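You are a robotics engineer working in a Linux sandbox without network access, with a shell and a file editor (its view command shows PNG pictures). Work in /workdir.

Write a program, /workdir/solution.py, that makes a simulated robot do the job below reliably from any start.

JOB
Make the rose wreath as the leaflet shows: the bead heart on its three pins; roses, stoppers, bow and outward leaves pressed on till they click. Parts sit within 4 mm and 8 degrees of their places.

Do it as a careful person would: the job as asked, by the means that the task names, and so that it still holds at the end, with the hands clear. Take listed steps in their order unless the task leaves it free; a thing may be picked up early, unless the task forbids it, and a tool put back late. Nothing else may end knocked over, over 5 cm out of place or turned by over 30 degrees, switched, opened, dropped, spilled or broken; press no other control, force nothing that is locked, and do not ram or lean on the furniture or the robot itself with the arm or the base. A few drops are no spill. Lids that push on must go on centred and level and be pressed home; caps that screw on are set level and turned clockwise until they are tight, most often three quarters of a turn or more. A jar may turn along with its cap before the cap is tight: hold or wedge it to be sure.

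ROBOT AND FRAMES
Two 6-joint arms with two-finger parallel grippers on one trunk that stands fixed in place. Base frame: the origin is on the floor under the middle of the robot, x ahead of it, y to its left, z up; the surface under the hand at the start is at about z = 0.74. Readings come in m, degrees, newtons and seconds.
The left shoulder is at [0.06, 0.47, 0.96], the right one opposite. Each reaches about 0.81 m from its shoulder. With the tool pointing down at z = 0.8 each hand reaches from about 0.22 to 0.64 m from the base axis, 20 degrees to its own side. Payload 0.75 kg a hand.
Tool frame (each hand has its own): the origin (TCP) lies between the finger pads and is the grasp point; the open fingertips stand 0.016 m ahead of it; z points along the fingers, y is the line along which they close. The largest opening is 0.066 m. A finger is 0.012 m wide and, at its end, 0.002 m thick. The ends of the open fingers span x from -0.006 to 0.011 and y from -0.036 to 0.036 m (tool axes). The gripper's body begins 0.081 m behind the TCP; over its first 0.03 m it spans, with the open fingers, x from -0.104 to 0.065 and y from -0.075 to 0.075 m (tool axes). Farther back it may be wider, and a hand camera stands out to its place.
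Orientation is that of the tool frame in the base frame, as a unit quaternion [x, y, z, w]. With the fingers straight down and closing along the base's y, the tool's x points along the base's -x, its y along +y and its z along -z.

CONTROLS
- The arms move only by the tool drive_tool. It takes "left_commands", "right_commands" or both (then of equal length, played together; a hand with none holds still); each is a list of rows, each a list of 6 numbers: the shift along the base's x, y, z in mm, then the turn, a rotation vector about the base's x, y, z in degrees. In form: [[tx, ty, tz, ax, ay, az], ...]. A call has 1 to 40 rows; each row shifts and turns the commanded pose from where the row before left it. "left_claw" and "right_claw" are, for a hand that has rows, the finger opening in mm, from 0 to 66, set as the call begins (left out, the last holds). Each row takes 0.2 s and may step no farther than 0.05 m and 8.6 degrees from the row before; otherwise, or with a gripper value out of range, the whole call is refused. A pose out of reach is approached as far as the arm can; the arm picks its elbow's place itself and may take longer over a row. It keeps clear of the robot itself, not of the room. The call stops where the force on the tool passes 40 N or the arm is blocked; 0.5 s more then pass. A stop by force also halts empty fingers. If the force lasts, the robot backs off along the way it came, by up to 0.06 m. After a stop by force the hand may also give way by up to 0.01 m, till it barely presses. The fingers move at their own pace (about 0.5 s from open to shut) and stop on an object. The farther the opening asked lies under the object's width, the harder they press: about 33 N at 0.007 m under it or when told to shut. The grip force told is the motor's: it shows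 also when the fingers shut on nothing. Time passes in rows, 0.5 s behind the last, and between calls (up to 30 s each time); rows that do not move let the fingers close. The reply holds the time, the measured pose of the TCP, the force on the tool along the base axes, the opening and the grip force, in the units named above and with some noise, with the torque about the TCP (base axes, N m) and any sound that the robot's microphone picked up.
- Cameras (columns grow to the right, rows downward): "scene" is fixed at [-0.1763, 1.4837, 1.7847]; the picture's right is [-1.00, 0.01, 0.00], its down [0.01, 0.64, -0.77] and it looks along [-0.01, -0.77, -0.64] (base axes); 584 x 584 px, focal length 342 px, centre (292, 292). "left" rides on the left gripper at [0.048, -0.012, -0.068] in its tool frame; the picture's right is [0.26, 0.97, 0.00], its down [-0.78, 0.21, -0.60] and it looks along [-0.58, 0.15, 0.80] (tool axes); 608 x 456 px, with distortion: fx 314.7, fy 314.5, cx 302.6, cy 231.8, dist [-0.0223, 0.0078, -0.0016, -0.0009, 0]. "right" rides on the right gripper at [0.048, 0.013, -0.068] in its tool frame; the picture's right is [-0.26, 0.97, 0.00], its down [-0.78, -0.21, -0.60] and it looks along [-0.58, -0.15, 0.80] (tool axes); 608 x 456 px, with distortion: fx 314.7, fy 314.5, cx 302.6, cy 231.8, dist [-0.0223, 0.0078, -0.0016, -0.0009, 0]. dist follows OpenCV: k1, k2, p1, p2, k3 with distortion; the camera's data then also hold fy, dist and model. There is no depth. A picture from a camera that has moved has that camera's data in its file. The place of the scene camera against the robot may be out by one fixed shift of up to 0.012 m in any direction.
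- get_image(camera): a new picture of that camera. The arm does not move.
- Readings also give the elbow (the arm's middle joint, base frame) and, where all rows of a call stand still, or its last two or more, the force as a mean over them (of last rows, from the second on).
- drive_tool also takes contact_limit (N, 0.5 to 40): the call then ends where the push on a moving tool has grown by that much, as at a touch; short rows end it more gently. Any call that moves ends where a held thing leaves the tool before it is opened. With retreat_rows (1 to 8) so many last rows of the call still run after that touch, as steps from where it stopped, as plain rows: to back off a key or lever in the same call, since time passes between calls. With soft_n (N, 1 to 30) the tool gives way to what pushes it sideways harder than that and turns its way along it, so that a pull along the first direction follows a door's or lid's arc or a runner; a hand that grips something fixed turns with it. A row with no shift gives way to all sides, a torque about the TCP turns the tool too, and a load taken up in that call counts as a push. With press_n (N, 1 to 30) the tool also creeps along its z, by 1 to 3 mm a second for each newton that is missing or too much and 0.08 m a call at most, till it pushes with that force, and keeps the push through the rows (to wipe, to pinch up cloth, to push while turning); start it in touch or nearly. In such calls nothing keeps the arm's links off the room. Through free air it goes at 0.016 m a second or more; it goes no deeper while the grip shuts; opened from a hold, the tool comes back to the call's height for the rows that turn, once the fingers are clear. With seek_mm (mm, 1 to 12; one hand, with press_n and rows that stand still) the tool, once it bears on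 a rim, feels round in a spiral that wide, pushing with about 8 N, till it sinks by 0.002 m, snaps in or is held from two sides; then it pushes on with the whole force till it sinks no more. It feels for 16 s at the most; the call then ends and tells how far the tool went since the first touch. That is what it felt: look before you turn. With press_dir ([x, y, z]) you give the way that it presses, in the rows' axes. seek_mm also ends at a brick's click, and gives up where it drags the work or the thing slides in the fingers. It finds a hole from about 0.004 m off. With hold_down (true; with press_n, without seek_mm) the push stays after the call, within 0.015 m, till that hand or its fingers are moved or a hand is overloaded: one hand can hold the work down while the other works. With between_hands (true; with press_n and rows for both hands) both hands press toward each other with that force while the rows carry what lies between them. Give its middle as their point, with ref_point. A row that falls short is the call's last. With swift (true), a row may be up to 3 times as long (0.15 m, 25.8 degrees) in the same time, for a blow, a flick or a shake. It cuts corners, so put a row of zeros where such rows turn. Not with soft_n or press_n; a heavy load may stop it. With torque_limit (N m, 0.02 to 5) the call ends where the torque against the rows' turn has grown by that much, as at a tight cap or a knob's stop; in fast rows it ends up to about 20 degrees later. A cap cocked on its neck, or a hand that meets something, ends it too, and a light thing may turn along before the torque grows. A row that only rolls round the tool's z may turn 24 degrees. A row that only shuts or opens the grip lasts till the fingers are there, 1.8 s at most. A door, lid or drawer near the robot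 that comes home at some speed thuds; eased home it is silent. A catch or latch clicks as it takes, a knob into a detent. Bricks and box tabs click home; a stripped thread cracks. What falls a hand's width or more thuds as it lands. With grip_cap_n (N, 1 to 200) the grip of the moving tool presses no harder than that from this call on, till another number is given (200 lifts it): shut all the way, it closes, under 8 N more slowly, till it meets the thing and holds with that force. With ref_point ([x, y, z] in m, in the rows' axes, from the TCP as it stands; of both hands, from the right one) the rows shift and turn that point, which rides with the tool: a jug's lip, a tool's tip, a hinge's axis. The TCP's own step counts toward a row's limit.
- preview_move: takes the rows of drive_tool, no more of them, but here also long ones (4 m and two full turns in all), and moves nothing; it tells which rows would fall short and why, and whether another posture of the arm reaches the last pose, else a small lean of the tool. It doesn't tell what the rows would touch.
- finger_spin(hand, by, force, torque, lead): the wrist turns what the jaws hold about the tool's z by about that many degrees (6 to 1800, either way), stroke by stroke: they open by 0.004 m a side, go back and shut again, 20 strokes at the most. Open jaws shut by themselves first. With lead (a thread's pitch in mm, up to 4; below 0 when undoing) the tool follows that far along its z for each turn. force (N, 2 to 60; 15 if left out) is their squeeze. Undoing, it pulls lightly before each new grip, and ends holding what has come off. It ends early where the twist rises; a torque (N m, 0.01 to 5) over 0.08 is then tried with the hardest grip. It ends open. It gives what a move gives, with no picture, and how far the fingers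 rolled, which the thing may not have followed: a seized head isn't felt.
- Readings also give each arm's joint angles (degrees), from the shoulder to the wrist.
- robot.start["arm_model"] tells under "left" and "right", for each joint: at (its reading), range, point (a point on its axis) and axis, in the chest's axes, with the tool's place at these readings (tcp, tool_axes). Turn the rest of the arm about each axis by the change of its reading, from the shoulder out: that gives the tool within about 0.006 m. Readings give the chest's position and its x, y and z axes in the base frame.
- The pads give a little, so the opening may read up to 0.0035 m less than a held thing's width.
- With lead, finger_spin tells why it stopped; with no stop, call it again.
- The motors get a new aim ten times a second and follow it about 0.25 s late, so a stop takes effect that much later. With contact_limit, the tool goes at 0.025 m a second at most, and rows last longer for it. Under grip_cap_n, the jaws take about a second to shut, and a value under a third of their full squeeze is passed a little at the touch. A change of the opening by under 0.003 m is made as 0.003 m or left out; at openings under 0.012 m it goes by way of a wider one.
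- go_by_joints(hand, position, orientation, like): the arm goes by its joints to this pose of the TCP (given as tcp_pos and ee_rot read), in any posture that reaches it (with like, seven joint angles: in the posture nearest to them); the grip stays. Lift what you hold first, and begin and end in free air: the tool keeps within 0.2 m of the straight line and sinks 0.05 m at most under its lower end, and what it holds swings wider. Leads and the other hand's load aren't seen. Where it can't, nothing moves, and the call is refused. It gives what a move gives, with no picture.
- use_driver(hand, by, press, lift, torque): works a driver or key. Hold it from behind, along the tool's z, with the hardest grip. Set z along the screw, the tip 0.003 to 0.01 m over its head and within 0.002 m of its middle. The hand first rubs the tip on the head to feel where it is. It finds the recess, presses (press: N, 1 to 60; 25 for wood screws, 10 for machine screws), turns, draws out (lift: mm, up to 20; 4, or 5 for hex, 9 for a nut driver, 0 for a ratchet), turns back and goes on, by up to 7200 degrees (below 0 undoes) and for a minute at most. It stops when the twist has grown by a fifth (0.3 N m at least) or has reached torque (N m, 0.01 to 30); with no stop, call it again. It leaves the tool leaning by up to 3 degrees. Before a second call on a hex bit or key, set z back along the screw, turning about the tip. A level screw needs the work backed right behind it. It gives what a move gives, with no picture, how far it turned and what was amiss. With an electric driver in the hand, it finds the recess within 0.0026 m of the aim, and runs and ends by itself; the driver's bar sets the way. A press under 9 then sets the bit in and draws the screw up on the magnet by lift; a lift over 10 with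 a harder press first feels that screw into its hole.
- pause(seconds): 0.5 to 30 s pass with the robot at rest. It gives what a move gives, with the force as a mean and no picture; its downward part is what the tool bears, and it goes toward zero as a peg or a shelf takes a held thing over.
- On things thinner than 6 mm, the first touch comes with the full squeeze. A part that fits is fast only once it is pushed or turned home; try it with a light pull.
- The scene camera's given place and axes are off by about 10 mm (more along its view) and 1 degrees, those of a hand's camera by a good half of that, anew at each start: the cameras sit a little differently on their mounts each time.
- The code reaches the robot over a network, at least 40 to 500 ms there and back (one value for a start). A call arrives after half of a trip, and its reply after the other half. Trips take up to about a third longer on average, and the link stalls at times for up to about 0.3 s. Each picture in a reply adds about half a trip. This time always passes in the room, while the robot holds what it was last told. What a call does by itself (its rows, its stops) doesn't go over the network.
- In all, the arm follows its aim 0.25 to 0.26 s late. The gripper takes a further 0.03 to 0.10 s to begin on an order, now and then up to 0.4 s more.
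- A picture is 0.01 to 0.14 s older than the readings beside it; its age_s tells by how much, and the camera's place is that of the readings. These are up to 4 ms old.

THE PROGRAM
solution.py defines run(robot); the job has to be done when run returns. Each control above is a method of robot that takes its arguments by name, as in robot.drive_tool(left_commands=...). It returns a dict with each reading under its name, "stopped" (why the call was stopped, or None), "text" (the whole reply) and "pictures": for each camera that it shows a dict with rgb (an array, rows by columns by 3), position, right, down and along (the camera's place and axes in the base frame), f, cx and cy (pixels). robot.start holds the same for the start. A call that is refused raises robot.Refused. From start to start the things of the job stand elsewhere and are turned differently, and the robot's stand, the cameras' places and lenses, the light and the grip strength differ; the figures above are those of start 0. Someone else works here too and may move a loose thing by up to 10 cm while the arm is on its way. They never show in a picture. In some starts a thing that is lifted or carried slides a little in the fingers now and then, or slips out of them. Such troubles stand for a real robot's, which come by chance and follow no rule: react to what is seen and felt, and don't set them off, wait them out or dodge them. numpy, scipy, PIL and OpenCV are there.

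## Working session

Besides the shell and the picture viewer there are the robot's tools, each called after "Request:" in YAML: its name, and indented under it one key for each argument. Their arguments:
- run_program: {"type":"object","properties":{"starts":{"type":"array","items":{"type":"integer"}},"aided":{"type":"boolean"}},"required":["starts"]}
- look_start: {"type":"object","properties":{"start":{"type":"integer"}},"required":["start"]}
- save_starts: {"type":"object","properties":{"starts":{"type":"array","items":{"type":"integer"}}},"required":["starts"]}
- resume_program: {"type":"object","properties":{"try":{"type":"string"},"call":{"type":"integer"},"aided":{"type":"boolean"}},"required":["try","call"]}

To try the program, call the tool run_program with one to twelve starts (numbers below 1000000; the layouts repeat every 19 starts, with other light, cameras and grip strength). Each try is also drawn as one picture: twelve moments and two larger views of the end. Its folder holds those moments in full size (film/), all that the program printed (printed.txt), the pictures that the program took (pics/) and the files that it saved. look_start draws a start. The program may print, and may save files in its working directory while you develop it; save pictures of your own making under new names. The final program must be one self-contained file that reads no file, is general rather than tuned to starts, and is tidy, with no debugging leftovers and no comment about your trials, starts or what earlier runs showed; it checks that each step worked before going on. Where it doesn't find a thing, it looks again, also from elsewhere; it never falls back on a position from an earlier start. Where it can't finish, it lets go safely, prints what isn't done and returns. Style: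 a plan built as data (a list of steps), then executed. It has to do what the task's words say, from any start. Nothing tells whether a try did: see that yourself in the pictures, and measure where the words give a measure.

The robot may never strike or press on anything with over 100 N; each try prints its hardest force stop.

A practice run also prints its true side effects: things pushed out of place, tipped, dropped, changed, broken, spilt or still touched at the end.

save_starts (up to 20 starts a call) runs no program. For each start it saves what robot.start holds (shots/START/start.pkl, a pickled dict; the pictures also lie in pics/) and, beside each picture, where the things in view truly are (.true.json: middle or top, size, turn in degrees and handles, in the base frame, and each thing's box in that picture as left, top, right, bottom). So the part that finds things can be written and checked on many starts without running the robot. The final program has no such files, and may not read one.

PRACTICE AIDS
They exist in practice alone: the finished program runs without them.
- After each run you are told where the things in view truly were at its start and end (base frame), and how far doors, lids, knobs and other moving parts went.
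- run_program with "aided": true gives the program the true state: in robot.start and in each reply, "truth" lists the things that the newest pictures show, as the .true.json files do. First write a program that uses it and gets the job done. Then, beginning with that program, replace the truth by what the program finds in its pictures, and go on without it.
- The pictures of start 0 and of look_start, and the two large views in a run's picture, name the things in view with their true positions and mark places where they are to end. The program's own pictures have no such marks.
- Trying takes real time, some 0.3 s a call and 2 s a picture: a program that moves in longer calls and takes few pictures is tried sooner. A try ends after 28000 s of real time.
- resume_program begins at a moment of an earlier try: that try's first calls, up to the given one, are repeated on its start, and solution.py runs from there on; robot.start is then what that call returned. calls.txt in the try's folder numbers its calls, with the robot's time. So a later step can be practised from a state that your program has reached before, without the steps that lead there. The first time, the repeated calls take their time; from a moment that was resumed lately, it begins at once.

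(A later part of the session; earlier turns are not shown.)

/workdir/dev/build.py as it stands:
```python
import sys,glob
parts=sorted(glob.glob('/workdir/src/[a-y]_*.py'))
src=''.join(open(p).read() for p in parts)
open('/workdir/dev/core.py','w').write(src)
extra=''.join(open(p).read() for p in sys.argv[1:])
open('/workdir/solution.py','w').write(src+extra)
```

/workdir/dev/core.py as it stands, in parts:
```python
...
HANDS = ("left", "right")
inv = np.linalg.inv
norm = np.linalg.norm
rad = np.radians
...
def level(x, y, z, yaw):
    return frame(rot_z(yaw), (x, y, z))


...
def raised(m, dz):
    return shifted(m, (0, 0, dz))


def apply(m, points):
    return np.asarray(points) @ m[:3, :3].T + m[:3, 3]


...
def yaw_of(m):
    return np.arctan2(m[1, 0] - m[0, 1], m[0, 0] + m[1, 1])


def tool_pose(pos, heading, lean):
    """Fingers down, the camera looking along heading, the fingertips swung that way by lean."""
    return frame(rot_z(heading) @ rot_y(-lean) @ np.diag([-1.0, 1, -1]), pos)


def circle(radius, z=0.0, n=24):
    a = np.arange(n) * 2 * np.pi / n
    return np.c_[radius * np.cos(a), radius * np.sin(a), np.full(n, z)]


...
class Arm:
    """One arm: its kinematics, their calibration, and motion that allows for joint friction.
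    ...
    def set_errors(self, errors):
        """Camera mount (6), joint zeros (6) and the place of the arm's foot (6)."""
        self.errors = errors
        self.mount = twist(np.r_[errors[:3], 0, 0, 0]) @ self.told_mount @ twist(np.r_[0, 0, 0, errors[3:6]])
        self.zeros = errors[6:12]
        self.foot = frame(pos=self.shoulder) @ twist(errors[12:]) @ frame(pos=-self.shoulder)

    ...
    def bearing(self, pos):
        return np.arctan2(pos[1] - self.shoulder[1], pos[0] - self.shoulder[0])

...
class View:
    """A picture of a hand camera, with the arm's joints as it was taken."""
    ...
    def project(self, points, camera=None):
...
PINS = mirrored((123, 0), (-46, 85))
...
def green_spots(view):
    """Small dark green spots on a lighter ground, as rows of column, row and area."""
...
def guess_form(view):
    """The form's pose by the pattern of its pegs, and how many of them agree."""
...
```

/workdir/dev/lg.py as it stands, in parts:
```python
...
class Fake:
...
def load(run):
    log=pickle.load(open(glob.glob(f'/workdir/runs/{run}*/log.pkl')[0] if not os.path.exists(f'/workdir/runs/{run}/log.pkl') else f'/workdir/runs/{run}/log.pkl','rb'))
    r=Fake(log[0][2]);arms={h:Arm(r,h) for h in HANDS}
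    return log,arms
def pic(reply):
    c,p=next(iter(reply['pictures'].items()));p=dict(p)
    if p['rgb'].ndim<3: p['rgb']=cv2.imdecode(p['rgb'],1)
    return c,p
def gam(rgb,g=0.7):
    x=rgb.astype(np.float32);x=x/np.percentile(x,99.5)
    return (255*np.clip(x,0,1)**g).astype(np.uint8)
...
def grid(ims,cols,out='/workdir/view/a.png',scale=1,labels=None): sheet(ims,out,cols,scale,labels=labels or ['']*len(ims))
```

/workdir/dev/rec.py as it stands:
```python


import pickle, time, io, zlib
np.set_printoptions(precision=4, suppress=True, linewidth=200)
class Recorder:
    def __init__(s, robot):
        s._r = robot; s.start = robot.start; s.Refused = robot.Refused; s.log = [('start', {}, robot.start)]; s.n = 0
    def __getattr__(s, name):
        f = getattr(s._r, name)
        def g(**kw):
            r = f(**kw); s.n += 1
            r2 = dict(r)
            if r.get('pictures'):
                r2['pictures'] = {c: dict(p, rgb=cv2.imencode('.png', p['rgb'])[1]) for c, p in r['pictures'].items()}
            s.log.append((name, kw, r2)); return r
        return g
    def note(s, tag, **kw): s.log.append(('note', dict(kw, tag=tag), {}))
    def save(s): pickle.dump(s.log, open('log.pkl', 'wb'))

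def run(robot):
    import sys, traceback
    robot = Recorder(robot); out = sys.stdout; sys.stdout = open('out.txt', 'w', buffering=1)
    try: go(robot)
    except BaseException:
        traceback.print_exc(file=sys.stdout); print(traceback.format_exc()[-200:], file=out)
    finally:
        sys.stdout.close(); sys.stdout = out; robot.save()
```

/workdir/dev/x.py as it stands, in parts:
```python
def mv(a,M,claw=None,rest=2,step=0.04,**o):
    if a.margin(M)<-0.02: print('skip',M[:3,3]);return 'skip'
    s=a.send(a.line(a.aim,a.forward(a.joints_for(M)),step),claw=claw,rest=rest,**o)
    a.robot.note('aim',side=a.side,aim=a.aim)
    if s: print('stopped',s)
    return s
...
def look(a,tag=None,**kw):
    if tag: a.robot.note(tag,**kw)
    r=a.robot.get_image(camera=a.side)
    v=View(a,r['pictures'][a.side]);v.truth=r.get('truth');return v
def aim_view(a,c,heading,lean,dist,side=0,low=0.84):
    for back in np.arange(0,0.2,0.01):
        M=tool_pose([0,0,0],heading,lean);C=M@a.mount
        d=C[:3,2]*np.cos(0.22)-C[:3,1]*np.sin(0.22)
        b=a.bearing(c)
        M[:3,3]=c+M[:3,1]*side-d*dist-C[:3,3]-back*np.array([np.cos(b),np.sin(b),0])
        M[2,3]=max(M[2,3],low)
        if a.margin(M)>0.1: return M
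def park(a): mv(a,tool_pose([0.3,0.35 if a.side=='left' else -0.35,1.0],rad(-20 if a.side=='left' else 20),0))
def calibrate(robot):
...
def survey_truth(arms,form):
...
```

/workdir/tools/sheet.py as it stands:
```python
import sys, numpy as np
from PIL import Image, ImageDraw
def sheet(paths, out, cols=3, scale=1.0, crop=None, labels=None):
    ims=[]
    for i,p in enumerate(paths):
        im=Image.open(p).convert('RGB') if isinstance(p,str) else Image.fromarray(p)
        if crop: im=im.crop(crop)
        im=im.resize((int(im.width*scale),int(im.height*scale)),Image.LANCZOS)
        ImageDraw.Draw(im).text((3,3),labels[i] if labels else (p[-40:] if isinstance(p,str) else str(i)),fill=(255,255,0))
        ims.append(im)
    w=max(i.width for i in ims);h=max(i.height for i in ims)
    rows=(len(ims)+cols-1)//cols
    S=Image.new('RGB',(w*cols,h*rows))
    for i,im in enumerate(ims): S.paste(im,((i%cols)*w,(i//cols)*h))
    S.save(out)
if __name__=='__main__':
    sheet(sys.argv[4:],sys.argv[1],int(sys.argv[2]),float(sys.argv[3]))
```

View /workdir/view/a.png

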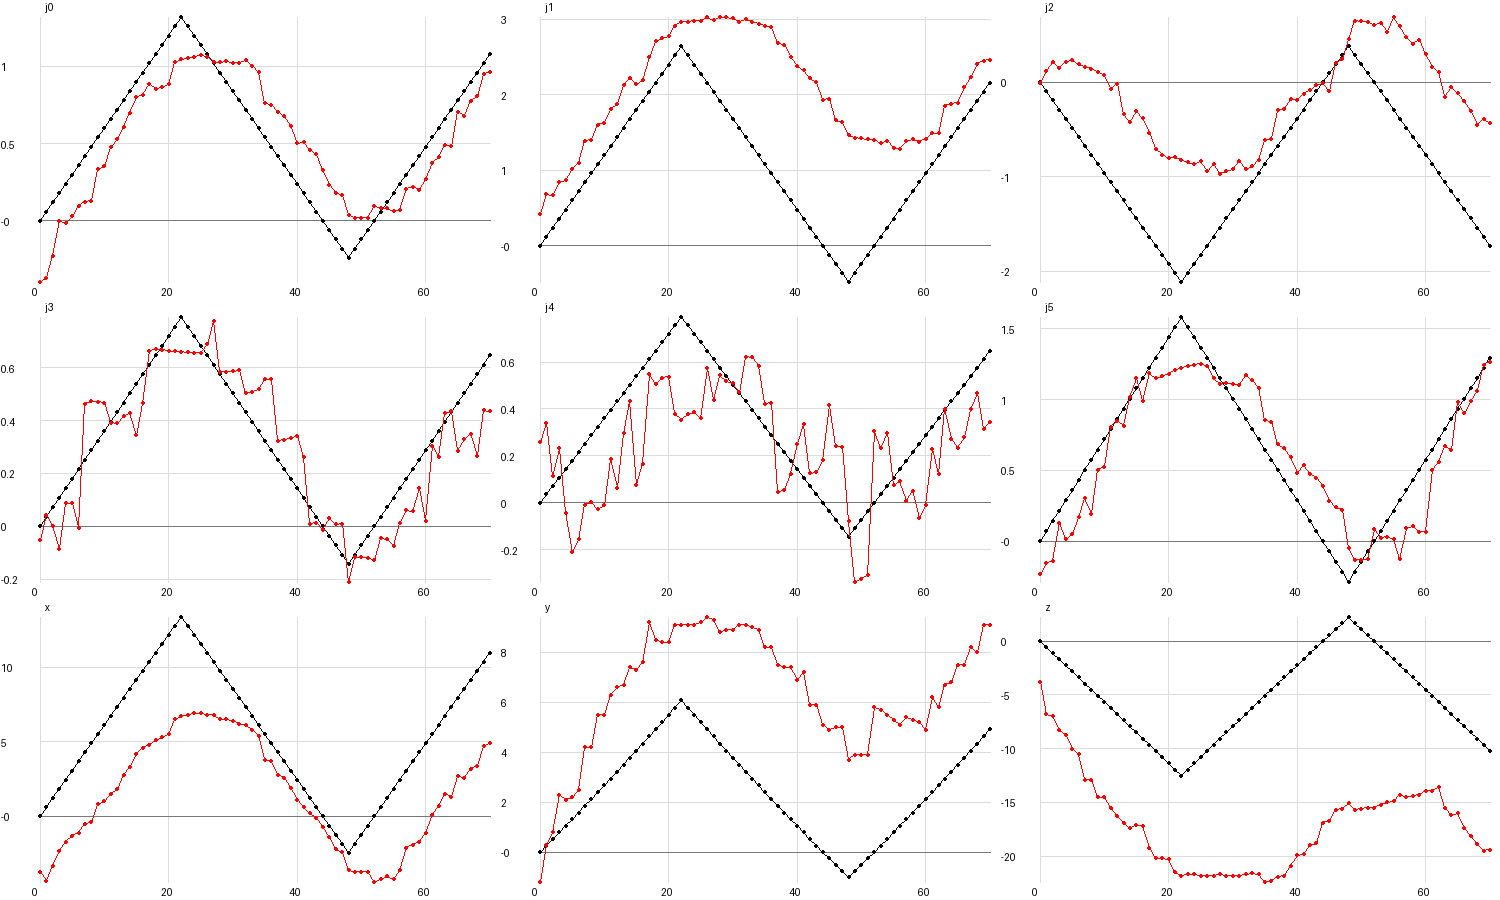

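View /workdir/view/b.png

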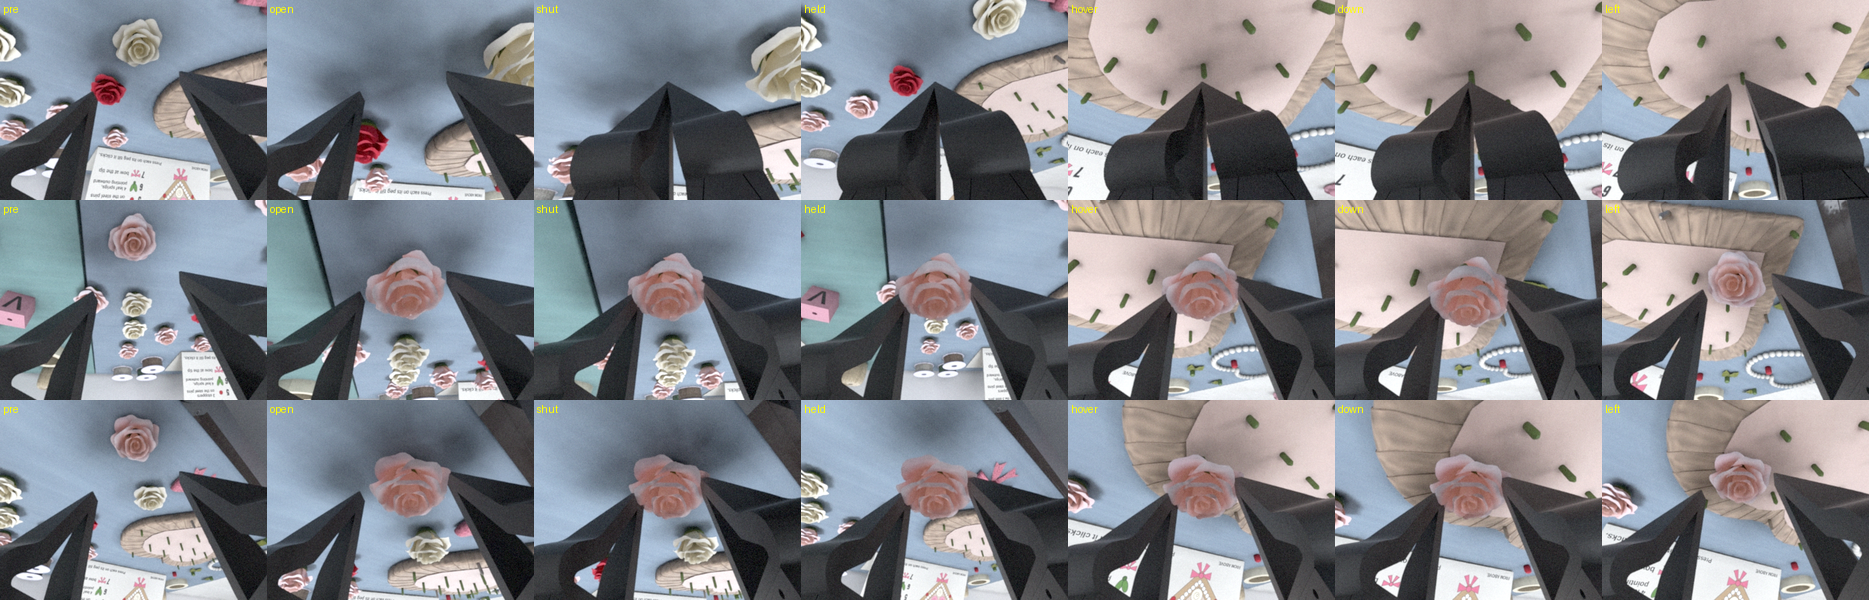

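```bash
cd /workdir/dev && python3 - <<'EOF'
from lg import *
log,arms=load('007_start5');a=arms['left']
k=0
for n,kw,r in log:
    if n=='drive_tool' and 'left_commands' in kw:
        rows=np.array(kw['left_commands']);a.reply=r
        if not rows.any() or k: 
            k+=1
            if k<20 or 48<k<72: print(len(rows),rows.any(),r['clock'],np.array(r['left_tcp_pos'])*1e3,r['left_ee_rot'],r['left_joint angles'])
log,arms=load('008_start5');a=arms['left']
for n,kw,r in log[:60]:
    if n=='drive_tool': print(r['clock'],np.array(r['left_tcp_pos'])*1e3,r['left_ee_rot'],r['left_joint angles'],np.array(kw['left_commands'][0]).round(2))
EOF
```

```text
1 False 169.7 [401.  198.6 892.9] [0.299, 0.949, 0.005, 0.096] [40.8, 15.6, 0.0, 103.1, -6.2, 51.7, 9.3]
1 False 170.5 [400.9 198.6 892.8] [0.299, 0.949, 0.005, 0.096] [40.8, 15.6, 0.0, 103.1, -6.2, 51.7, 9.3]
1 False 171.3 [400.8 198.7 892.7] [0.299, 0.95, 0.005, 0.095] [40.8, 15.6, 0.0, 103.1, -6.2, 51.7, 9.3]
1 False 172.0 [400.7 198.7 892.6] [0.299, 0.95, 0.005, 0.095] [40.8, 15.6, 0.0, 103.1, -6.2, 51.7, 9.3]
1 False 172.8 [400.7 198.8 892.5] [0.299, 0.95, 0.005, 0.095] [40.8, 15.6, 0.0, 103.1, -6.2, 51.7, 9.3]
8 True 174.9 [402.8 199.1 893.7] [0.299, 0.949, 0.004, 0.098] [40.5, 15.6, 0.0, 103.0, -6.2, 51.5, 9.0]
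1 False 175.7 [402.7 199.2 893.6] [0.299, 0.949, 0.004, 0.098] [40.5, 15.6, 0.0, 103.0, -6.2, 51.5, 9.0]
1 False 176.5 [402.6 199.3 893.4] [0.299, 0.949, 0.004, 0.098] [40.5, 15.6, 0.0, 103.0, -6.2, 51.5, 9.0]
1 False 177.2 [402.5 199.3 893.3] [0.299, 0.949, 0.004, 0.098] [40.6, 15.6, 0.0, 103.0, -6.2, 51.5, 9.0]
1 False 178.0 [402.5 199.4 893.2] [0.299, 0.949, 0.004, 0.098] [40.6, 15.6, 0.0, 103.0, -6.2, 51.5, 9.0]
1 False 178.7 [402.2 199.3 893.1] [0.299, 0.949, 0.004, 0.098] [40.6, 15.6, 0.0, 103.0, -6.2, 51.5, 9.1]
8 True 180.9 [403.6 200.1 894. ] [0.298, 0.95, 0.005, 0.098] [40.4, 15.6, 0.0, 102.8, -6.1, 51.6, 8.8]
1 False 181.7 [403.5 200.1 893.8] [0.298, 0.95, 0.005, 0.098] [40.4, 15.6, 0.0, 102.9, -6.1, 51.6, 8.8]
1 False 182.4 [403.4 200.2 893.7] [0.298, 0.95, 0.005, 0.098] [40.4, 15.6, 0.0, 102.9, -6.1, 51.6, 8.8]
1 False 183.2 [403.3 200.2 893.6] [0.298, 0.95, 0.005, 0.097] [40.4, 15.6, 0.0, 102.9, -6.1, 51.6, 8.8]
1 False 183.9 [403.3 200.3 893.5] [0.298, 0.95, 0.005, 0.097] [40.4, 15.7, 0.0, 102.9, -6.2, 51.6, 8.8]
1 False 184.7 [403.3 200.2 893.1] [0.298, 0.95, 0.005, 0.097] [40.4, 15.7, 0.0, 102.9, -6.2, 51.6, 8.8]
8 True 186.8 [402.6 199.2 893.2] [0.299, 0.949, 0.005, 0.097] [40.5, 15.7, 0.0, 102.9, -6.2, 51.6, 9.0]
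1 False 187.6 [402.5 199.3 893.1] [0.299, 0.949, 0.005, 0.097] [40.5, 15.7, 0.0, 103.0, -6.2, 51.6, 9.0]
40 False 225.3 [402.9 199.1 892.6] [0.299, 0.949, 0.005, 0.096] [40.5, 15.8, 0.0, 102.8, -6.2, 51.7, 9.0]
8 True 227.5 [401.3 198.1 892.6] [0.299, 0.949, 0.005, 0.096] [40.8, 15.7, 0.0, 102.9, -6.2, 51.6, 9.3]
40 False 236.1 [400.4 198.6 891.8] [0.299, 0.95, 0.005, 0.095] [40.8, 15.7, 0.0, 103.1, -6.3, 51.6, 9.3]
8 True 238.2 [401.4 199.5 893.7] [0.298, 0.95, 0.005, 0.097] [40.6, 15.5, 0.0, 103.1, -6.2, 51.6, 9.2]
40 False 246.8 [400.8 199.7 892.6] [0.298, 0.95, 0.005, 0.096] [40.7, 15.5, 0.0, 103.3, -6.2, 51.6, 9.2]
8 True 248.9 [401.3 199.3 893.3] [0.299, 0.949, 0.005, 0.097] [40.6, 15.5, 0.0, 103.2, -6.2, 51.5, 9.1]
40 False 257.5 [400.7 200.  892.1] [0.299, 0.949, 0.005, 0.096] [40.6, 15.5, 0.0, 103.3, -6.2, 51.5, 9.1]
8 True 259.6 [403.  200.  893.9] [0.299, 0.949, 0.005, 0.097] [40.4, 15.5, 0.0, 103.0, -6.2, 51.5, 8.9]
40 False 268.2 [402.1 200.5 892.5] [0.299, 0.949, 0.005, 0.096] [40.4, 15.6, 0.0, 103.2, -6.2, 51.5, 8.9]
8 True 270.4 [403.2 200.1 893.6] [0.299, 0.949, 0.005, 0.097] [40.4, 15.6, 0.0, 103.0, -6.1, 51.5, 8.8]
40 False 278.9 [402.5 200.7 892.2] [0.299, 0.949, 0.005, 0.096] [40.4, 15.6, 0.0, 103.1, -6.2, 51.5, 8.8]
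8 True 281.1 [403.4 199.1 894.4] [0.298, 0.95, 0.005, 0.097] [40.5, 15.6, 0.0, 102.7, -6.2, 51.8, 9.0]
40 False 289.6 [402.5 199.6 893.2] [0.298, 0.95, 0.005, 0.096] [40.5, 15.7, 0.0, 102.9, -6.2, 51.7, 9.0]
8 True 291.8 [402.2 198.7 893.9] [0.299, 0.949, 0.005, 0.096] [40.6, 15.6, 0.0, 102.8, -6.2, 51.9, 9.1]
40 False 300.4 [401.5 199.1 892.9] [0.299, 0.95, 0.005, 0.095] [40.7, 15.7, 0.0, 103.0, -6.2, 51.8, 9.1]
8 True 302.5 [402.9 198.8 894.1] [0.299, 0.949, 0.005, 0.097] [40.6, 15.7, 0.0, 102.8, -6.2, 51.8, 9.0]
40 True 311.1 [401.8 199.3 893. ] [0.298, 0.95, 0.005, 0.096] [40.6, 15.7, 0.0, 102.9, -6.2, 51.7, 9.1]
8 True 313.2 [401.3 198.3 892.9] [0.299, 0.949, 0.005, 0.096] [40.7, 15.7, 0.0, 103.0, -6.2, 51.6, 9.2]
40 True 321.8 [400.8 198.8 892.2] [0.299, 0.95, 0.006, 0.095] [40.7, 15.7, 0.0, 103.1, -6.2, 51.7, 9.2]
8 True 324.0 [402.  198.3 892.9] [0.299, 0.949, 0.005, 0.097] [40.7, 15.7, 0.0, 103.0, -6.2, 51.5, 9.1]
40 True 332.5 [401.2 199.2 892.1] [0.299, 0.95, 0.006, 0.095] [40.7, 15.7, 0.0, 103.0, -6.2, 51.7, 9.2]
8 True 334.9 [402.3 199.1 893. ] [0.299, 0.949, 0.005, 0.096] [40.6, 15.7, 0.0, 102.8, -6.2, 51.8, 9.0]
40 True 343.4 [401.9 199.2 892.2] [0.298, 0.95, 0.005, 0.096] [40.6, 15.7, 0.0, 103.0, -6.2, 51.6, 9.2]
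2.9 [396.3  98.8 856.2] [0.259, 0.962, -0.02, 0.079] [49.1, 30.3, 0.0, 86.7, -3.8, 54.2, 20.9] [  9.47   2.67 -27.3   -1.06  -1.54  -4.65]
4.1 [395.7 100.3 853.2] [0.26, 0.962, -0.017, 0.076] [49.0, 30.6, 0.0, 86.7, -3.9, 54.5, 20.8] [ 0.61  0.26 -0.56  0.08  0.01 -0.02]
5.3 [396.7 100.8 853. ] [0.259, 0.963, -0.018, 0.077] [48.9, 30.6, 0.0, 86.7, -3.9, 54.4, 20.8] [ 0.61  0.26 -0.56  0.08  0.01 -0.02]
6.4 [397.7 102.3 851.7] [0.259, 0.963, -0.017, 0.075] [48.7, 30.7, 0.0, 86.7, -3.9, 54.4, 20.6] [ 0.61  0.26 -0.56  0.08  0.01 -0.02]
7.7 [398.3 102.1 851.3] [0.259, 0.963, -0.017, 0.077] [48.7, 30.8, 0.0, 86.7, -3.9, 54.2, 20.6] [ 0.61  0.26 -0.56  0.08  0.01 -0.02]
8.9 [398.7 102.2 850. ] [0.259, 0.963, -0.017, 0.077] [48.7, 30.9, 0.0, 86.7, -3.9, 54.1, 20.5] [ 0.61  0.27 -0.56  0.08  0.01 -0.02]
10.0 [398.9 102.5 849.5] [0.259, 0.963, -0.017, 0.076] [48.6, 31.0, 0.0, 86.7, -3.9, 54.1, 20.5] [ 0.61  0.27 -0.57  0.08  0.01 -0.02]
11.2 [399.5 104.2 847.1] [0.262, 0.962, -0.012, 0.075] [48.5, 31.3, 0.0, 86.7, -4.3, 54.2, 20.4] [ 0.61  0.27 -0.57  0.08  0.01 -0.02]
12.4 [399.6 104.2 847.1] [0.261, 0.962, -0.012, 0.075] [48.5, 31.3, 0.0, 86.7, -4.3, 54.2, 20.4] [ 0.61  0.27 -0.57  0.08  0.01 -0.02]
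13.5 [400.8 105.5 845.5] [0.262, 0.962, -0.011, 0.074] [48.3, 31.5, 0.0, 86.7, -4.3, 54.2, 20.1] [ 0.61  0.27 -0.57  0.08  0.01 -0.02]
14.7 [401.  105.5 845.5] [0.262, 0.962, -0.011, 0.074] [48.3, 31.5, 0.0, 86.7, -4.3, 54.2, 20.1] [ 0.61  0.27 -0.57  0.08  0.01 -0.02]
15.8 [401.5 106.3 844.5] [0.263, 0.962, -0.01, 0.072] [48.2, 31.7, 0.0, 86.5, -4.3, 54.3, 19.9] [ 0.61  0.28 -0.57  0.08  0.01 -0.02]
17.0 [401.8 106.6 843.7] [0.263, 0.962, -0.01, 0.072] [48.2, 31.8, 0.0, 86.5, -4.3, 54.3, 19.9] [ 0.61  0.28 -0.57  0.08  0.01 -0.02]
18.2 [402.8 106.7 843.1] [0.262, 0.962, -0.009, 0.071] [48.1, 32.0, 0.0, 86.2, -4.3, 54.5, 19.8] [ 0.61  0.28 -0.57  0.08  0.01 -0.02]
19.3 [403.3 107.4 842.6] [0.263, 0.962, -0.008, 0.07] [48.0, 32.1, 0.0, 86.2, -4.3, 54.5, 19.7] [ 0.61  0.28 -0.57  0.08  0.01 -0.02]
20.5 [404.2 107.3 842.9] [0.263, 0.962, -0.01, 0.072] [47.9, 32.1, 0.0, 86.2, -4.3, 54.4, 19.6] [ 0.6   0.28 -0.57  0.08  0.01 -0.02]
21.6 [404.6 107.6 842.8] [0.262, 0.962, -0.009, 0.072] [47.9, 32.1, 0.0, 86.2, -4.3, 54.4, 19.6] [ 0.6   0.28 -0.57  0.08  0.01 -0.02]
22.8 [404.8 109.2 840.8] [0.264, 0.962, -0.005, 0.069] [47.8, 32.3, 0.0, 86.1, -4.7, 54.7, 19.5] [ 0.6   0.28 -0.57  0.08  0.01 -0.02]
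24.0 [405.1 108.5 839.8] [0.264, 0.962, -0.005, 0.069] [47.8, 32.6, 0.0, 85.9, -4.7, 54.7, 19.5] [ 0.6   0.29 -0.57  0.08  0.01 -0.02]
25.1 [405.3 108.4 839.8] [0.264, 0.962, -0.005, 0.069] [47.8, 32.6, 0.0, 85.8, -4.7, 54.7, 19.5] [ 0.6   0.29 -0.57  0.08  0.01 -0.02]
26.3 [405.5 108.4 839.7] [0.264, 0.962, -0.005, 0.069] [47.8, 32.6, 0.0, 85.8, -4.7, 54.6, 19.5] [ 0.6   0.29 -0.57  0.08  0.01 -0.02]
27.4 [406.5 109.1 838.5] [0.263, 0.962, -0.005, 0.069] [47.7, 32.8, 0.0, 85.8, -4.7, 54.5, 19.5] [ 0.6   0.29 -0.58  0.08  0.01 -0.02]
28.6 [406.7 109.1 838.2] [0.263, 0.962, -0.005, 0.069] [47.7, 32.8, 0.0, 85.8, -4.7, 54.5, 19.5] [ 0.6   0.29 -0.58  0.08  0.01 -0.02]
29.8 [406.8 109.1 838.3] [0.263, 0.962, -0.005, 0.069] [47.7, 32.9, 0.0, 85.7, -4.7, 54.5, 19.5] [-0.6  -0.29  0.58 -0.08 -0.01  0.02]
30.9 [406.9 109.1 838.3] [0.263, 0.962, -0.005, 0.069] [47.7, 32.9, 0.0, 85.7, -4.7, 54.5, 19.5] [-0.6  -0.29  0.58 -0.08 -0.01  0.02]
32.1 [406.9 109.2 838.2] [0.263, 0.962, -0.005, 0.069] [47.6, 32.9, 0.0, 85.7, -4.7, 54.6, 19.5] [-0.6  -0.29  0.57 -0.08 -0.01  0.02]
33.3 [406.8 109.4 838.2] [0.263, 0.962, -0.004, 0.068] [47.6, 32.9, 0.0, 85.7, -4.7, 54.6, 19.5] [-0.6  -0.29  0.57 -0.08 -0.01  0.02]
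34.4 [406.8 109.3 838.2] [0.263, 0.962, -0.004, 0.069] [47.6, 32.9, 0.0, 85.7, -4.7, 54.7, 19.5] [-0.6  -0.29  0.57 -0.08 -0.01  0.02]
35.6 [406.5 108.8 838.3] [0.262, 0.963, -0.005, 0.068] [47.6, 32.9, 0.0, 85.7, -4.5, 54.6, 19.5] [-0.6  -0.28  0.57 -0.08 -0.01  0.02]
```

```bash
cd /workdir/dev && cat >> lg.py <<'EOF'
def views_of(run,tags=None):
    """yields (note, View) with the run's calibration"""
    log,arms=load(run);out=[];form=None
    for n,kw,r in log:
        if n=='note' and kw['tag']=='calib':
            for a,e in zip(arms.values(),kw['errors']): a.set_errors(e)
            form=kw['form']
    note={}
    for n,kw,r in log:
        if n in('drive_tool','pause','go_by_joints'):
            for a in arms.values(): a.reply=r
        elif n=='note' and kw['tag'] not in('aim','calib'): note=kw
        elif n=='get_image':
            if tags is None or note.get('tag') in tags:
                c,p=pic(r)
                if c in arms: v=View(arms[c],p);v.truth=r.get('truth');v.note=note;out.append(v)
            note={}
    return out,arms,form
def draw(v,pts,col=(0,255,0),im=None,s=2,g=0.7,r=1):
    if im is None: im=cv2.resize(gam(v.rgb,g),None,fx=s,fy=s,interpolation=cv2.INTER_CUBIC)
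    for u in v.project(pts).reshape(-1,2): cv2.circle(im,tuple(int(x) for x in np.clip((u+0.5)*s-0.5,-1e4,1e4)*16),r*16,col,-1,cv2.LINE_AA,4)
    return im
EOF
python3 - <<'EOF'
from lg import *
V,arms,form=views_of('008_start2',('pre','open','shut'))
ims=[]
for v in V[3:]:
    p=v.note['p'];im=draw(v,circle(0.0225,0.025,60)+p,s=1);draw(v,circle(0.0005,0.04,4)+p,(255,0,0),im,1)
    for sg in(-1,1): draw(v,apply(v.tool,[[x,sg*v.opening/2,0.015] for x in np.linspace(-0.0013,0.009,8)]),(255,255,0),im,1)
    ims.append(im);print(inv(v.tool)@np.r_[p+[0,0,0.03],1])
grid(ims,3)
log,_=load('008_start2');print([r for n,k,r in log if 'snap' in r.get('text','')][0].keys())
EOF
```

```text
[ 0.0139 -0.0006  0.09    1.    ]
[0.0013 0.0008 0.0013 1.    ]
[ 0.0011 -0.0003  0.0013  1.    ]
[ 0.0146 -0.0004  0.093   1.    ]
[0.0007 0.0005 0.0052 1.    ]
[0.0018 0.001  0.005  1.    ]
dict_keys(['stopped', 'text', 'clock', 'left_tcp_pos', 'left_ee_rot', 'left_ft_force', 'left_mean force', 'left_wrist_torque', 'left_grip_width', 'left_grasp_force', 'left_joint angles', 'left_elbow', 'right_tcp_pos', 'right_ee_rot', 'right_ft_force', 'right_mean force', 'right_wrist_torque', 'right_grip_width', 'right_grasp_force', 'right_joint angles', 'right_elbow', "right joints allow a turn about the tool's z of", 'chest position', 'chest axes', 'heard', 'truth', 'pictures'])
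```

View /workdir/view/a.png

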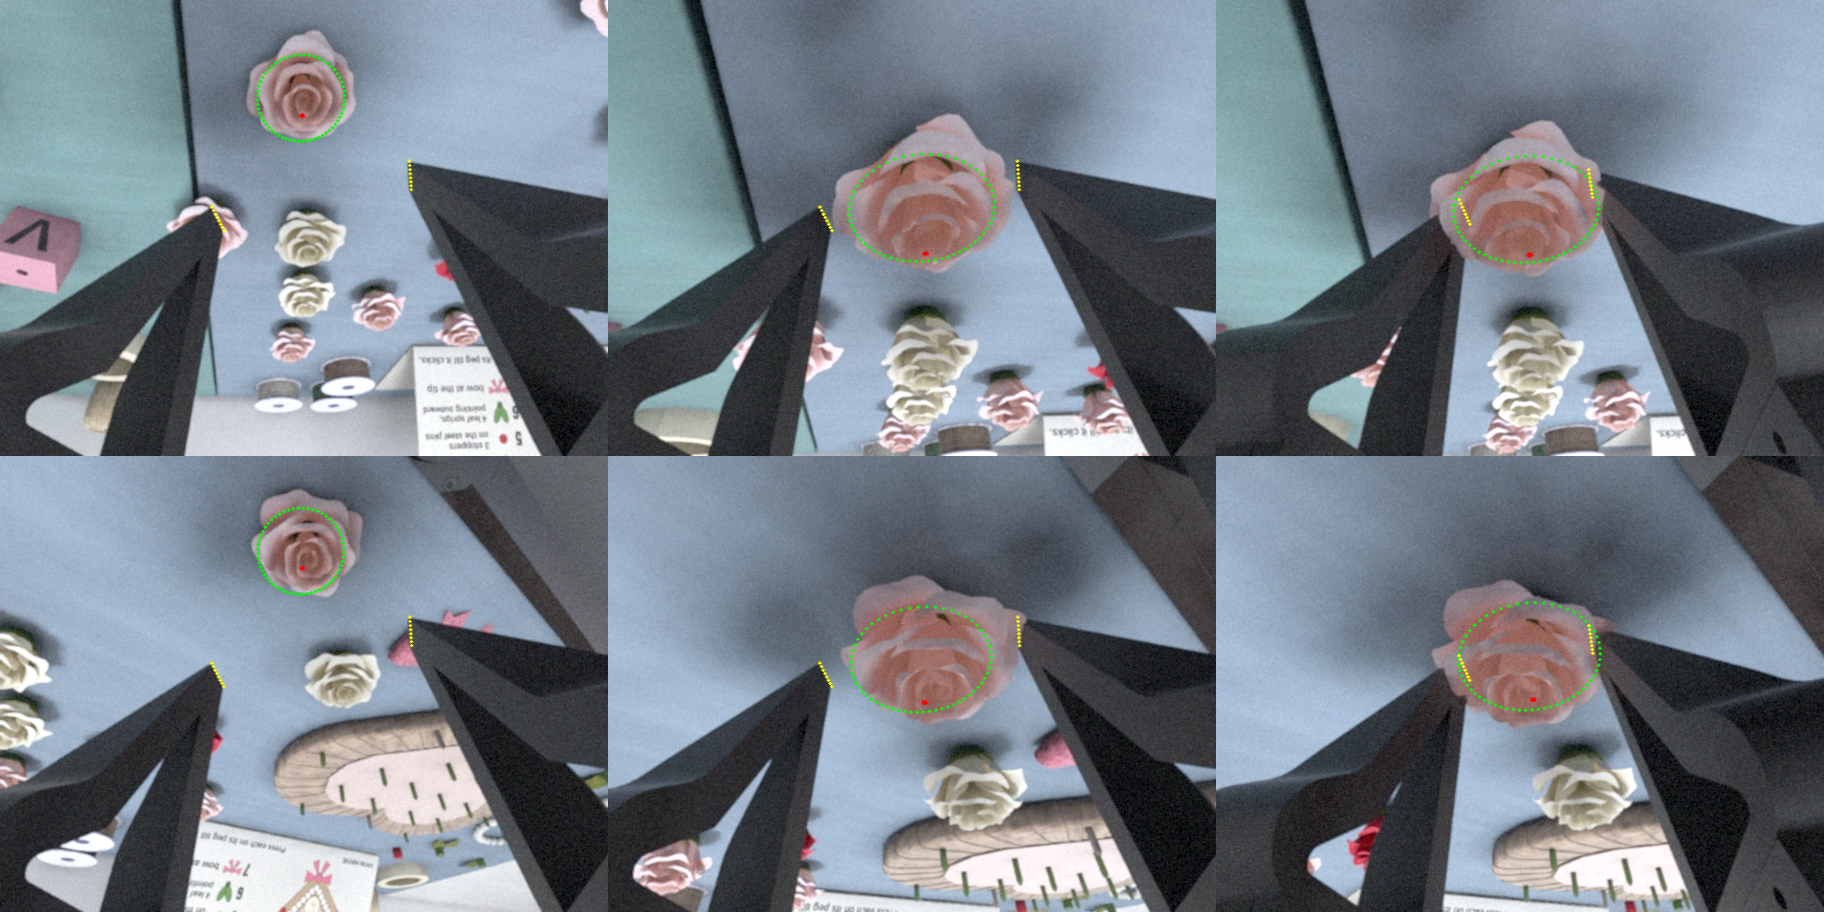

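```bash
cd /workdir && cat > dev/e6.py <<'EOF'

def go(robot):
    arms,form=calibrate(robot);L,R=arms
    things,conv=survey_truth(arms,form)
    def near(name,ref): return sorted([t for t in things if name in t[0]],key=lambda t:norm(t[1][:2]-ref))
    def shots(a,thing,specs,low=0.805):
        n,p,yaw,t=thing
        for turn,lean,dist in specs:
            c=p+[0,0,t['size'][2]/2]
            M=aim_view(a,c,a.bearing(c)+rad(turn),rad(lean),dist,low=low)
            if M is None or M[0,3]-0.2*M[0,2]<0.14: continue
            mv(a,M,rest=3);v=look(a,'close',name=n,p=p)
            same=[conv(t) for t in v.truth if t['name']==n]
            if same:
                new=min(same,key=lambda t:norm(t[1]-p))
                if norm(new[1]-p)<0.11: p=new[1]
        mv(a,raised(a.pose,0.05))
    for t in near('rose',(0.42,-0.25))[:5]: shots(R,t,[(0,-32,.14),(0,0,.125),(80,0,.125),(-80,0,.125),(0,28,.14)])
    around=[(0,-32,.14),(0,0,.13),(55,0,.13),(110,0,.13),(160,0,.13),(30,25,.14),(0,30,.14),(-30,25,.14),(-55,0,.13),(-110,0,.13),(-160,0,.13)]
    for t in near('bow',(0.3,0))[:1]: shots(R,t,around,0.82)
    park(R)
    for t in near('leaf',(0.42,0.4))[:3]: shots(L,t,[(0,-32,.12),(0,0,.115),(80,0,.115),(150,0,.115),(-80,0,.115),(0,28,.12)],0.785)
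    for t in near('stopper',(0.42,0.4))[:1]: shots(L,t,[(0,-32,.11),(0,0,.11),(80,0,.11),(0,28,.11)],0.785)
    for t in near('bead',(0.42,0.4))[:1]:
        shots(L,t,[(0,-25,.27),(70,-15,.26),(-70,-15,.26)])
        for d in PINS+[(-0.09,0),(0.09,0.09),(0.09,-0.09)]:
            shots(L,(t[0]+'_part',apply(level(*t[1],t[2]+np.pi/2),[d[0]-0.012,d[1],0]),0,t[3]),[(0,-20,.15)])
    p=[t for t in things if t[0]=='leaflet' and abs(t[1][1]-form[1,3])<0.2][0][1]
    for dy,x,z,lean in [(0.06,0.47,0.93,20),(0.03,0.50,0.9,30)]:
        mv(L,tool_pose([x+p[0]-0.723,p[1]+dy,z],0,rad(lean)),rest=3);look(L,'close',name='leaflet',p=p)
EOF
python3 dev/build.py dev/rec.py dev/x.py dev/e6.py
```

```text
(no output)
```

Request:
run_program:
  starts: [0,3,6]
  aided: true

```text
start 0: the program ran to its end; ended at 36 s after 21 calls; force stops 0; side effects: none; picture: runs/009_start0/film.png
truly, at the start (base frame, m): pegged heart form middle [0.392, 0.17, 0.762], turned -90.0 degrees; leaf sprig middle [0.28, 0.443, 0.75], turned -76.0 degrees; leaf sprig middle [0.264, 0.244, 0.75], turned -80.0 degrees; leaf sprig middle [0.57, 0.576, 0.75], turned -151.0 degrees; leaf sprig middle [0.594, 0.311, 0.75], turned 27.0 degrees; eyelet bead heart middle [0.373, 0.52, 0.747], turned -88.0 degrees; cream silk rose middle [0.378, -0.063, 0.76], turned -17.0 degrees; cream silk rose middle [0.261, -0.055, 0.76], turned -43.0 degrees; cream silk rose middle [0.555, -0.237, 0.76], turned -19.0 degrees; pink silk rose middle [0.261, -0.135, 0.76], turned 51.0 degrees; pink silk rose middle [0.445, -0.245, 0.76], turned 2.0 degrees; red silk rose middle [0.238, -0.227, 0.76], turned 146.0 degrees; red silk rose middle [0.378, -0.136, 0.76], turned 170.0 degrees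; pink silk rose middle [0.606, -0.157, 0.76], turned -16.0 degrees; pink silk rose middle [0.576, -0.078, 0.76], turned -92.0 degrees; pink silk rose middle [0.347, -0.216, 0.76], turned -53.0 degrees
truly, at the end (base frame, m): pegged heart form middle [0.392, 0.17, 0.762], turned -90.0 degrees; leaf sprig middle [0.28, 0.443, 0.75], turned -76.0 degrees; leaf sprig middle [0.264, 0.244, 0.75], turned -80.0 degrees; leaf sprig middle [0.57, 0.576, 0.75], turned -151.0 degrees; leaf sprig middle [0.594, 0.311, 0.75], turned 27.0 degrees; eyelet bead heart middle [0.373, 0.52, 0.747], turned -88.0 degrees; cream silk rose middle [0.378, -0.063, 0.76], turned -17.0 degrees; cream silk rose middle [0.555, -0.237, 0.76], turned -19.0 degrees; pink silk rose middle [0.261, -0.135, 0.76], turned 51.0 degrees; pink silk rose middle [0.445, -0.245, 0.76], turned 2.0 degrees; red silk rose middle [0.238, -0.227, 0.76], turned 146.0 degrees; red silk rose middle [0.378, -0.136, 0.76], turned 170.0 degrees; pink silk rose middle [0.606, -0.157, 0.76], turned -16.0 degrees; pink silk rose middle [0.347, -0.216, 0.76], turned -53.0 degrees; pink silk rose middle [0.453, -0.091, 0.76], turned -167.0 degrees; red stopper middle [0.641, 0.651, 0.75], turned 28.0 degrees
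, line 433, in calibrate
    print(a.side,e,a.errors[:3]*1e3,np.degrees(a.errors[3:12]))
                 ^
UnboundLocalError: cannot access local variable 'e' where it is not associated with a value

start 3: the program ran to its end; ended at 309 s after 168 calls; force stops 0; side effects: none; picture: runs/009_start3/film.png
truly, at the start (base frame, m): pegged heart form middle [0.392, 0.07, 0.762], turned -90.0 degrees; leaf sprig middle [0.352, 0.399, 0.75], turned -108.0 degrees; leaf sprig middle [0.305, 0.189, 0.75], turned -101.0 degrees; leaf sprig middle [0.636, 0.54, 0.75], turned 14.0 degrees; leaf sprig middle [0.573, 0.425, 0.75], turned -90.0 degrees; eyelet bead heart middle [0.37, 0.408, 0.747], turned -90.0 degrees; cream silk rose middle [0.429, -0.146, 0.76], turned -80.0 degrees; cream silk rose middle [0.25, -0.233, 0.76], turned 95.0 degrees; cream silk rose middle [0.529, -0.189, 0.76], turned 88.0 degrees; pink silk rose middle [0.597, -0.284, 0.76], turned 150.0 degrees; pink silk rose middle [0.633, -0.183, 0.76], turned -17.0 degrees; red silk rose middle [0.288, -0.315, 0.76], turned 160.0 degrees; red silk rose middle [0.372, -0.38, 0.76], turned -81.0 degrees; pink silk rose middle [0.339, -0.167, 0.76], turned -118.0 degrees; pink silk rose middle [0.258, -0.145, 0.76], turned -2.0 degrees; pink silk rose middle [0.44, -0.228, 0.76], turned 159.0 degrees
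truly, at the end (base frame, m): pegged heart form middle [0.392, 0.07, 0.762], turned -90.0 degrees; leaf sprig middle [0.352, 0.399, 0.75], turned -108.0 degrees; leaf sprig middle [0.305, 0.189, 0.75], turned -101.0 degrees; leaf sprig middle [0.636, 0.54, 0.75], turned 14.0 degrees; leaf sprig middle [0.573, 0.425, 0.75], turned -90.0 degrees; eyelet bead heart middle [0.37, 0.408, 0.747], turned -90.0 degrees; cream silk rose middle [0.397, -0.181, 0.76], turned -80.0 degrees; cream silk rose middle [0.25, -0.233, 0.76], turned 95.0 degrees; cream silk rose middle [0.529, -0.189, 0.76], turned 88.0 degrees; pink silk rose middle [0.597, -0.284, 0.76], turned 150.0 degrees; pink silk rose middle [0.633, -0.183, 0.76], turned -17.0 degrees; red silk rose middle [0.288, -0.315, 0.76], turned 160.0 degrees; red silk rose middle [0.372, -0.38, 0.76], turned -81.0 degrees; pink silk rose middle [0.339, -0.167, 0.76], turned -118.0 degrees; pink silk rose middle [0.258, -0.145, 0.76], turned -2.0 degrees; pink silk rose middle [0.44, -0.228, 0.76], turned 159.0 degrees
go
    p=[t for t in things if t[0]=='leaflet' and abs(t[1][1]-form[1,3])<0.2][0][1]
      ~~~~~~~~~~~~~~~~~~~~~~~~~~~~~~~~~~~~~~~~~~~~~~~~~~~~~~~~~~~~~~~~~~~~~^^^
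IndexError: list index out of range

start 6: the program ran to its end; ended at 358 s after 166 calls; force stops 0; side effects: none; picture: runs/009_start6/film.png
truly, at the start (base frame, m): pegged heart form middle [0.392, 0.07, 0.762], turned -90.0 degrees; leaf sprig middle [0.251, 0.328, 0.75], turned -87.0 degrees; leaf sprig middle [0.294, 0.219, 0.75], turned -63.0 degrees; leaf sprig middle [0.548, 0.531, 0.75], turned -16.0 degrees; leaf sprig middle [0.598, 0.251, 0.75], turned 164.0 degrees; eyelet bead heart middle [0.37, 0.408, 0.747], turned -90.0 degrees; cream silk rose middle [0.345, -0.26, 0.76], turned 1.0 degrees; cream silk rose middle [0.482, -0.231, 0.76], turned 5.0 degrees; cream silk rose middle [0.565, -0.254, 0.76], turned -30.0 degrees; pink silk rose middle [0.268, -0.235, 0.76], turned 45.0 degrees; pink silk rose middle [0.399, -0.35, 0.76], turned 106.0 degrees; red silk rose middle [0.307, -0.324, 0.76], turned 176.0 degrees; red silk rose middle [0.594, -0.166, 0.76], turned 5.0 degrees; pink silk rose middle [0.308, -0.152, 0.76], turned -91.0 degrees; pink silk rose middle [0.646, -0.324, 0.76], turned 62.0 degrees; pink silk rose middle [0.397, -0.172, 0.76], turned -59.0 degrees
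truly, at the end (base frame, m): pegged heart form middle [0.392, 0.07, 0.762], turned -90.0 degrees; leaf sprig middle [0.251, 0.328, 0.75], turned -87.0 degrees; leaf sprig middle [0.294, 0.219, 0.75], turned -63.0 degrees; leaf sprig middle [0.548, 0.531, 0.75], turned -16.0 degrees; leaf sprig middle [0.598, 0.251, 0.75], turned 164.0 degrees; eyelet bead heart middle [0.37, 0.408, 0.747], turned -90.0 degrees; cream silk rose middle [0.345, -0.26, 0.76], turned 1.0 degrees; cream silk rose middle [0.482, -0.231, 0.76], turned 5.0 degrees; cream silk rose middle [0.565, -0.254, 0.76], turned -30.0 degrees; pink silk rose middle [0.268, -0.235, 0.76], turned 45.0 degrees; pink silk rose middle [0.399, -0.35, 0.76], turned 106.0 degrees; red silk rose middle [0.307, -0.324, 0.76], turned 176.0 degrees; red silk rose middle [0.594, -0.166, 0.76], turned 5.0 degrees; pink silk rose middle [0.308, -0.152, 0.76], turned -91.0 degrees; pink silk rose middle [0.646, -0.324, 0.76], turned 62.0 degrees; pink silk rose middle [0.397, -0.172, 0.76], turned -59.0 degrees
go
    p=[t for t in things if t[0]=='leaflet' and abs(t[1][1]-form[1,3])<0.2][0][1]
      ~~~~~~~~~~~~~~~~~~~~~~~~~~~~~~~~~~~~~~~~~~~~~~~~~~~~~~~~~~~~~~~~~~~~~^^^
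IndexError: list index out of range
```

```bash
cd /workdir/dev && python3 - <<'EOF'
from lg import *
log,arms=load('009_start0')
v=View(arms['left'],log[0][2]['pictures']['left']);v.spots=green_spots(v);print(len(v.spots),guess_form(v))
for s in range(19):
    st=pickle.load(open(f'/workdir/shots/{s}/start.pkl','rb'));o=[]
    for h in HANDS:
        a=Arm(Fake(st),h);v=View(a,st['pictures'][h]);v.spots=green_spots(v);f,sc=guess_form(v);o+=[len(v.spots),None if f is None else (f[:2,3].round(3),round(np.degrees(yaw_of(f)))),round(sc,1),np.percentile(v.rgb,95)]
    print(s,o)
V,arms,form=views_of('009_start3',('close',))
grid([gam(v.rgb) for v in V],9,'/workdir/view/a.png',0.35)
V,arms,form=views_of('009_start6',('close',))
grid([gam(v.rgb) for v in V],9,'/workdir/view/b.png',0.35)
EOF
```

```text
8 (array([[ 0.452 , -0.892 ,  0.    ,  0.4467],
       [ 0.892 ,  0.452 ,  0.    ,  0.2914],
       [ 0.    ,  0.    ,  1.    ,  0.74  ],
       [ 0.    ,  0.    ,  0.    ,  1.    ]]), np.float64(2.000000008728795))
0 [8, (array([0.447, 0.291]), 63), np.float64(2.0), np.float32(171.0), 12, (array([0.399, 0.169]), -2), np.float64(8.8), np.float32(164.0)]
1 [18, (array([ 0.392, -0.028]), -3), np.float64(12.6), np.float32(192.0), 14, (array([ 0.39 , -0.045]), 1), np.float64(8.9), np.float32(210.0)]
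2 [15, (array([0.353, 0.076]), 2), np.float64(9.7), np.float32(170.0), 17, (array([0.36 , 0.035]), -1), np.float64(11.1), np.float32(178.0)]
3 [17, (array([0.371, 0.08 ]), 3), np.float64(11.5), np.float32(187.0), 10, (array([0.363, 0.038]), 5), np.float64(4.8), np.float32(184.0)]
4 [23, (array([0.368, 0.058]), 2), np.float64(14.0), np.float32(206.0), 11, (array([0.393, 0.056]), 0), np.float64(4.9), np.float32(180.0)]
5 [21, (array([0.397, 0.076]), -3), np.float64(12.3), np.float32(180.0), 0, None, 0, np.float32(171.0)]
6 [19, (array([0.397, 0.087]), -3), np.float64(11.7), np.float32(178.0), 11, (array([0.394, 0.097]), -7), np.float64(3.9), np.float32(215.0)]
7 [21, (array([0.407, 0.061]), -1), np.float64(11.7), np.float32(245.0), 15, (array([0.385, 0.067]), -1), np.float64(6.9), np.float32(229.0)]
8 [28, (array([0.377, 0.081]), -1), np.float64(13.0), np.float32(227.0), 8, (array([0.411, 0.087]), -7), np.float64(3.8), np.float32(215.0)]
9 [18, (array([0.37 , 0.083]), -1), np.float64(11.4), np.float32(194.0), 10, (array([0.382, 0.067]), -1), np.float64(4.7), np.float32(170.0)]
10 [20, (array([0.393, 0.066]), -3), np.float64(12.7), np.float32(178.0), 5, (array([0.422, 0.074]), -5), np.float64(3.7), np.float32(170.0)]
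11 [19, (array([0.385, 0.069]), 0), np.float64(12.8), np.float32(192.0), 10, (array([0.395, 0.015]), 0), np.float64(5.7), np.float32(153.0)]
12 [16, (array([0.396, 0.065]), 0), np.float64(12.7), np.float32(208.0), 10, (array([0.386, 0.075]), -5), np.float64(3.8), np.float32(219.0)]
13 [17, (array([0.378, 0.058]), 0), np.float64(11.4), np.float32(183.0), 5, (array([0.39 , 0.078]), 0), np.float64(3.9), np.float32(190.0)]
14 [23, (array([0.389, 0.061]), 0), np.float64(13.7), np.float32(173.0), 16, (array([0.393, 0.059]), -2), np.float64(10.8), np.float32(200.0)]
15 [18, (array([0.382, 0.082]), 1), np.float64(13.0), np.float32(191.0), 5, None, 0, np.float32(169.0)]
16 [18, (array([0.328, 0.025]), 0), np.float64(11.8), np.float32(209.0), 11, (array([0.34 , 0.039]), -1), np.float64(3.6), np.float32(195.0)]
17 [19, (array([0.401, 0.07 ]), 2), np.float64(12.7), np.float32(213.0), 4, (array([ 0.417, -0.101]), 106), np.float64(2.4), np.float32(172.0)]
18 [17, (array([0.392, 0.084]), -2), np.float64(12.2), np.float32(188.0), 7, (array([0.376, 0.075]), 3), np.float64(4.9), np.float32(178.0)]
```

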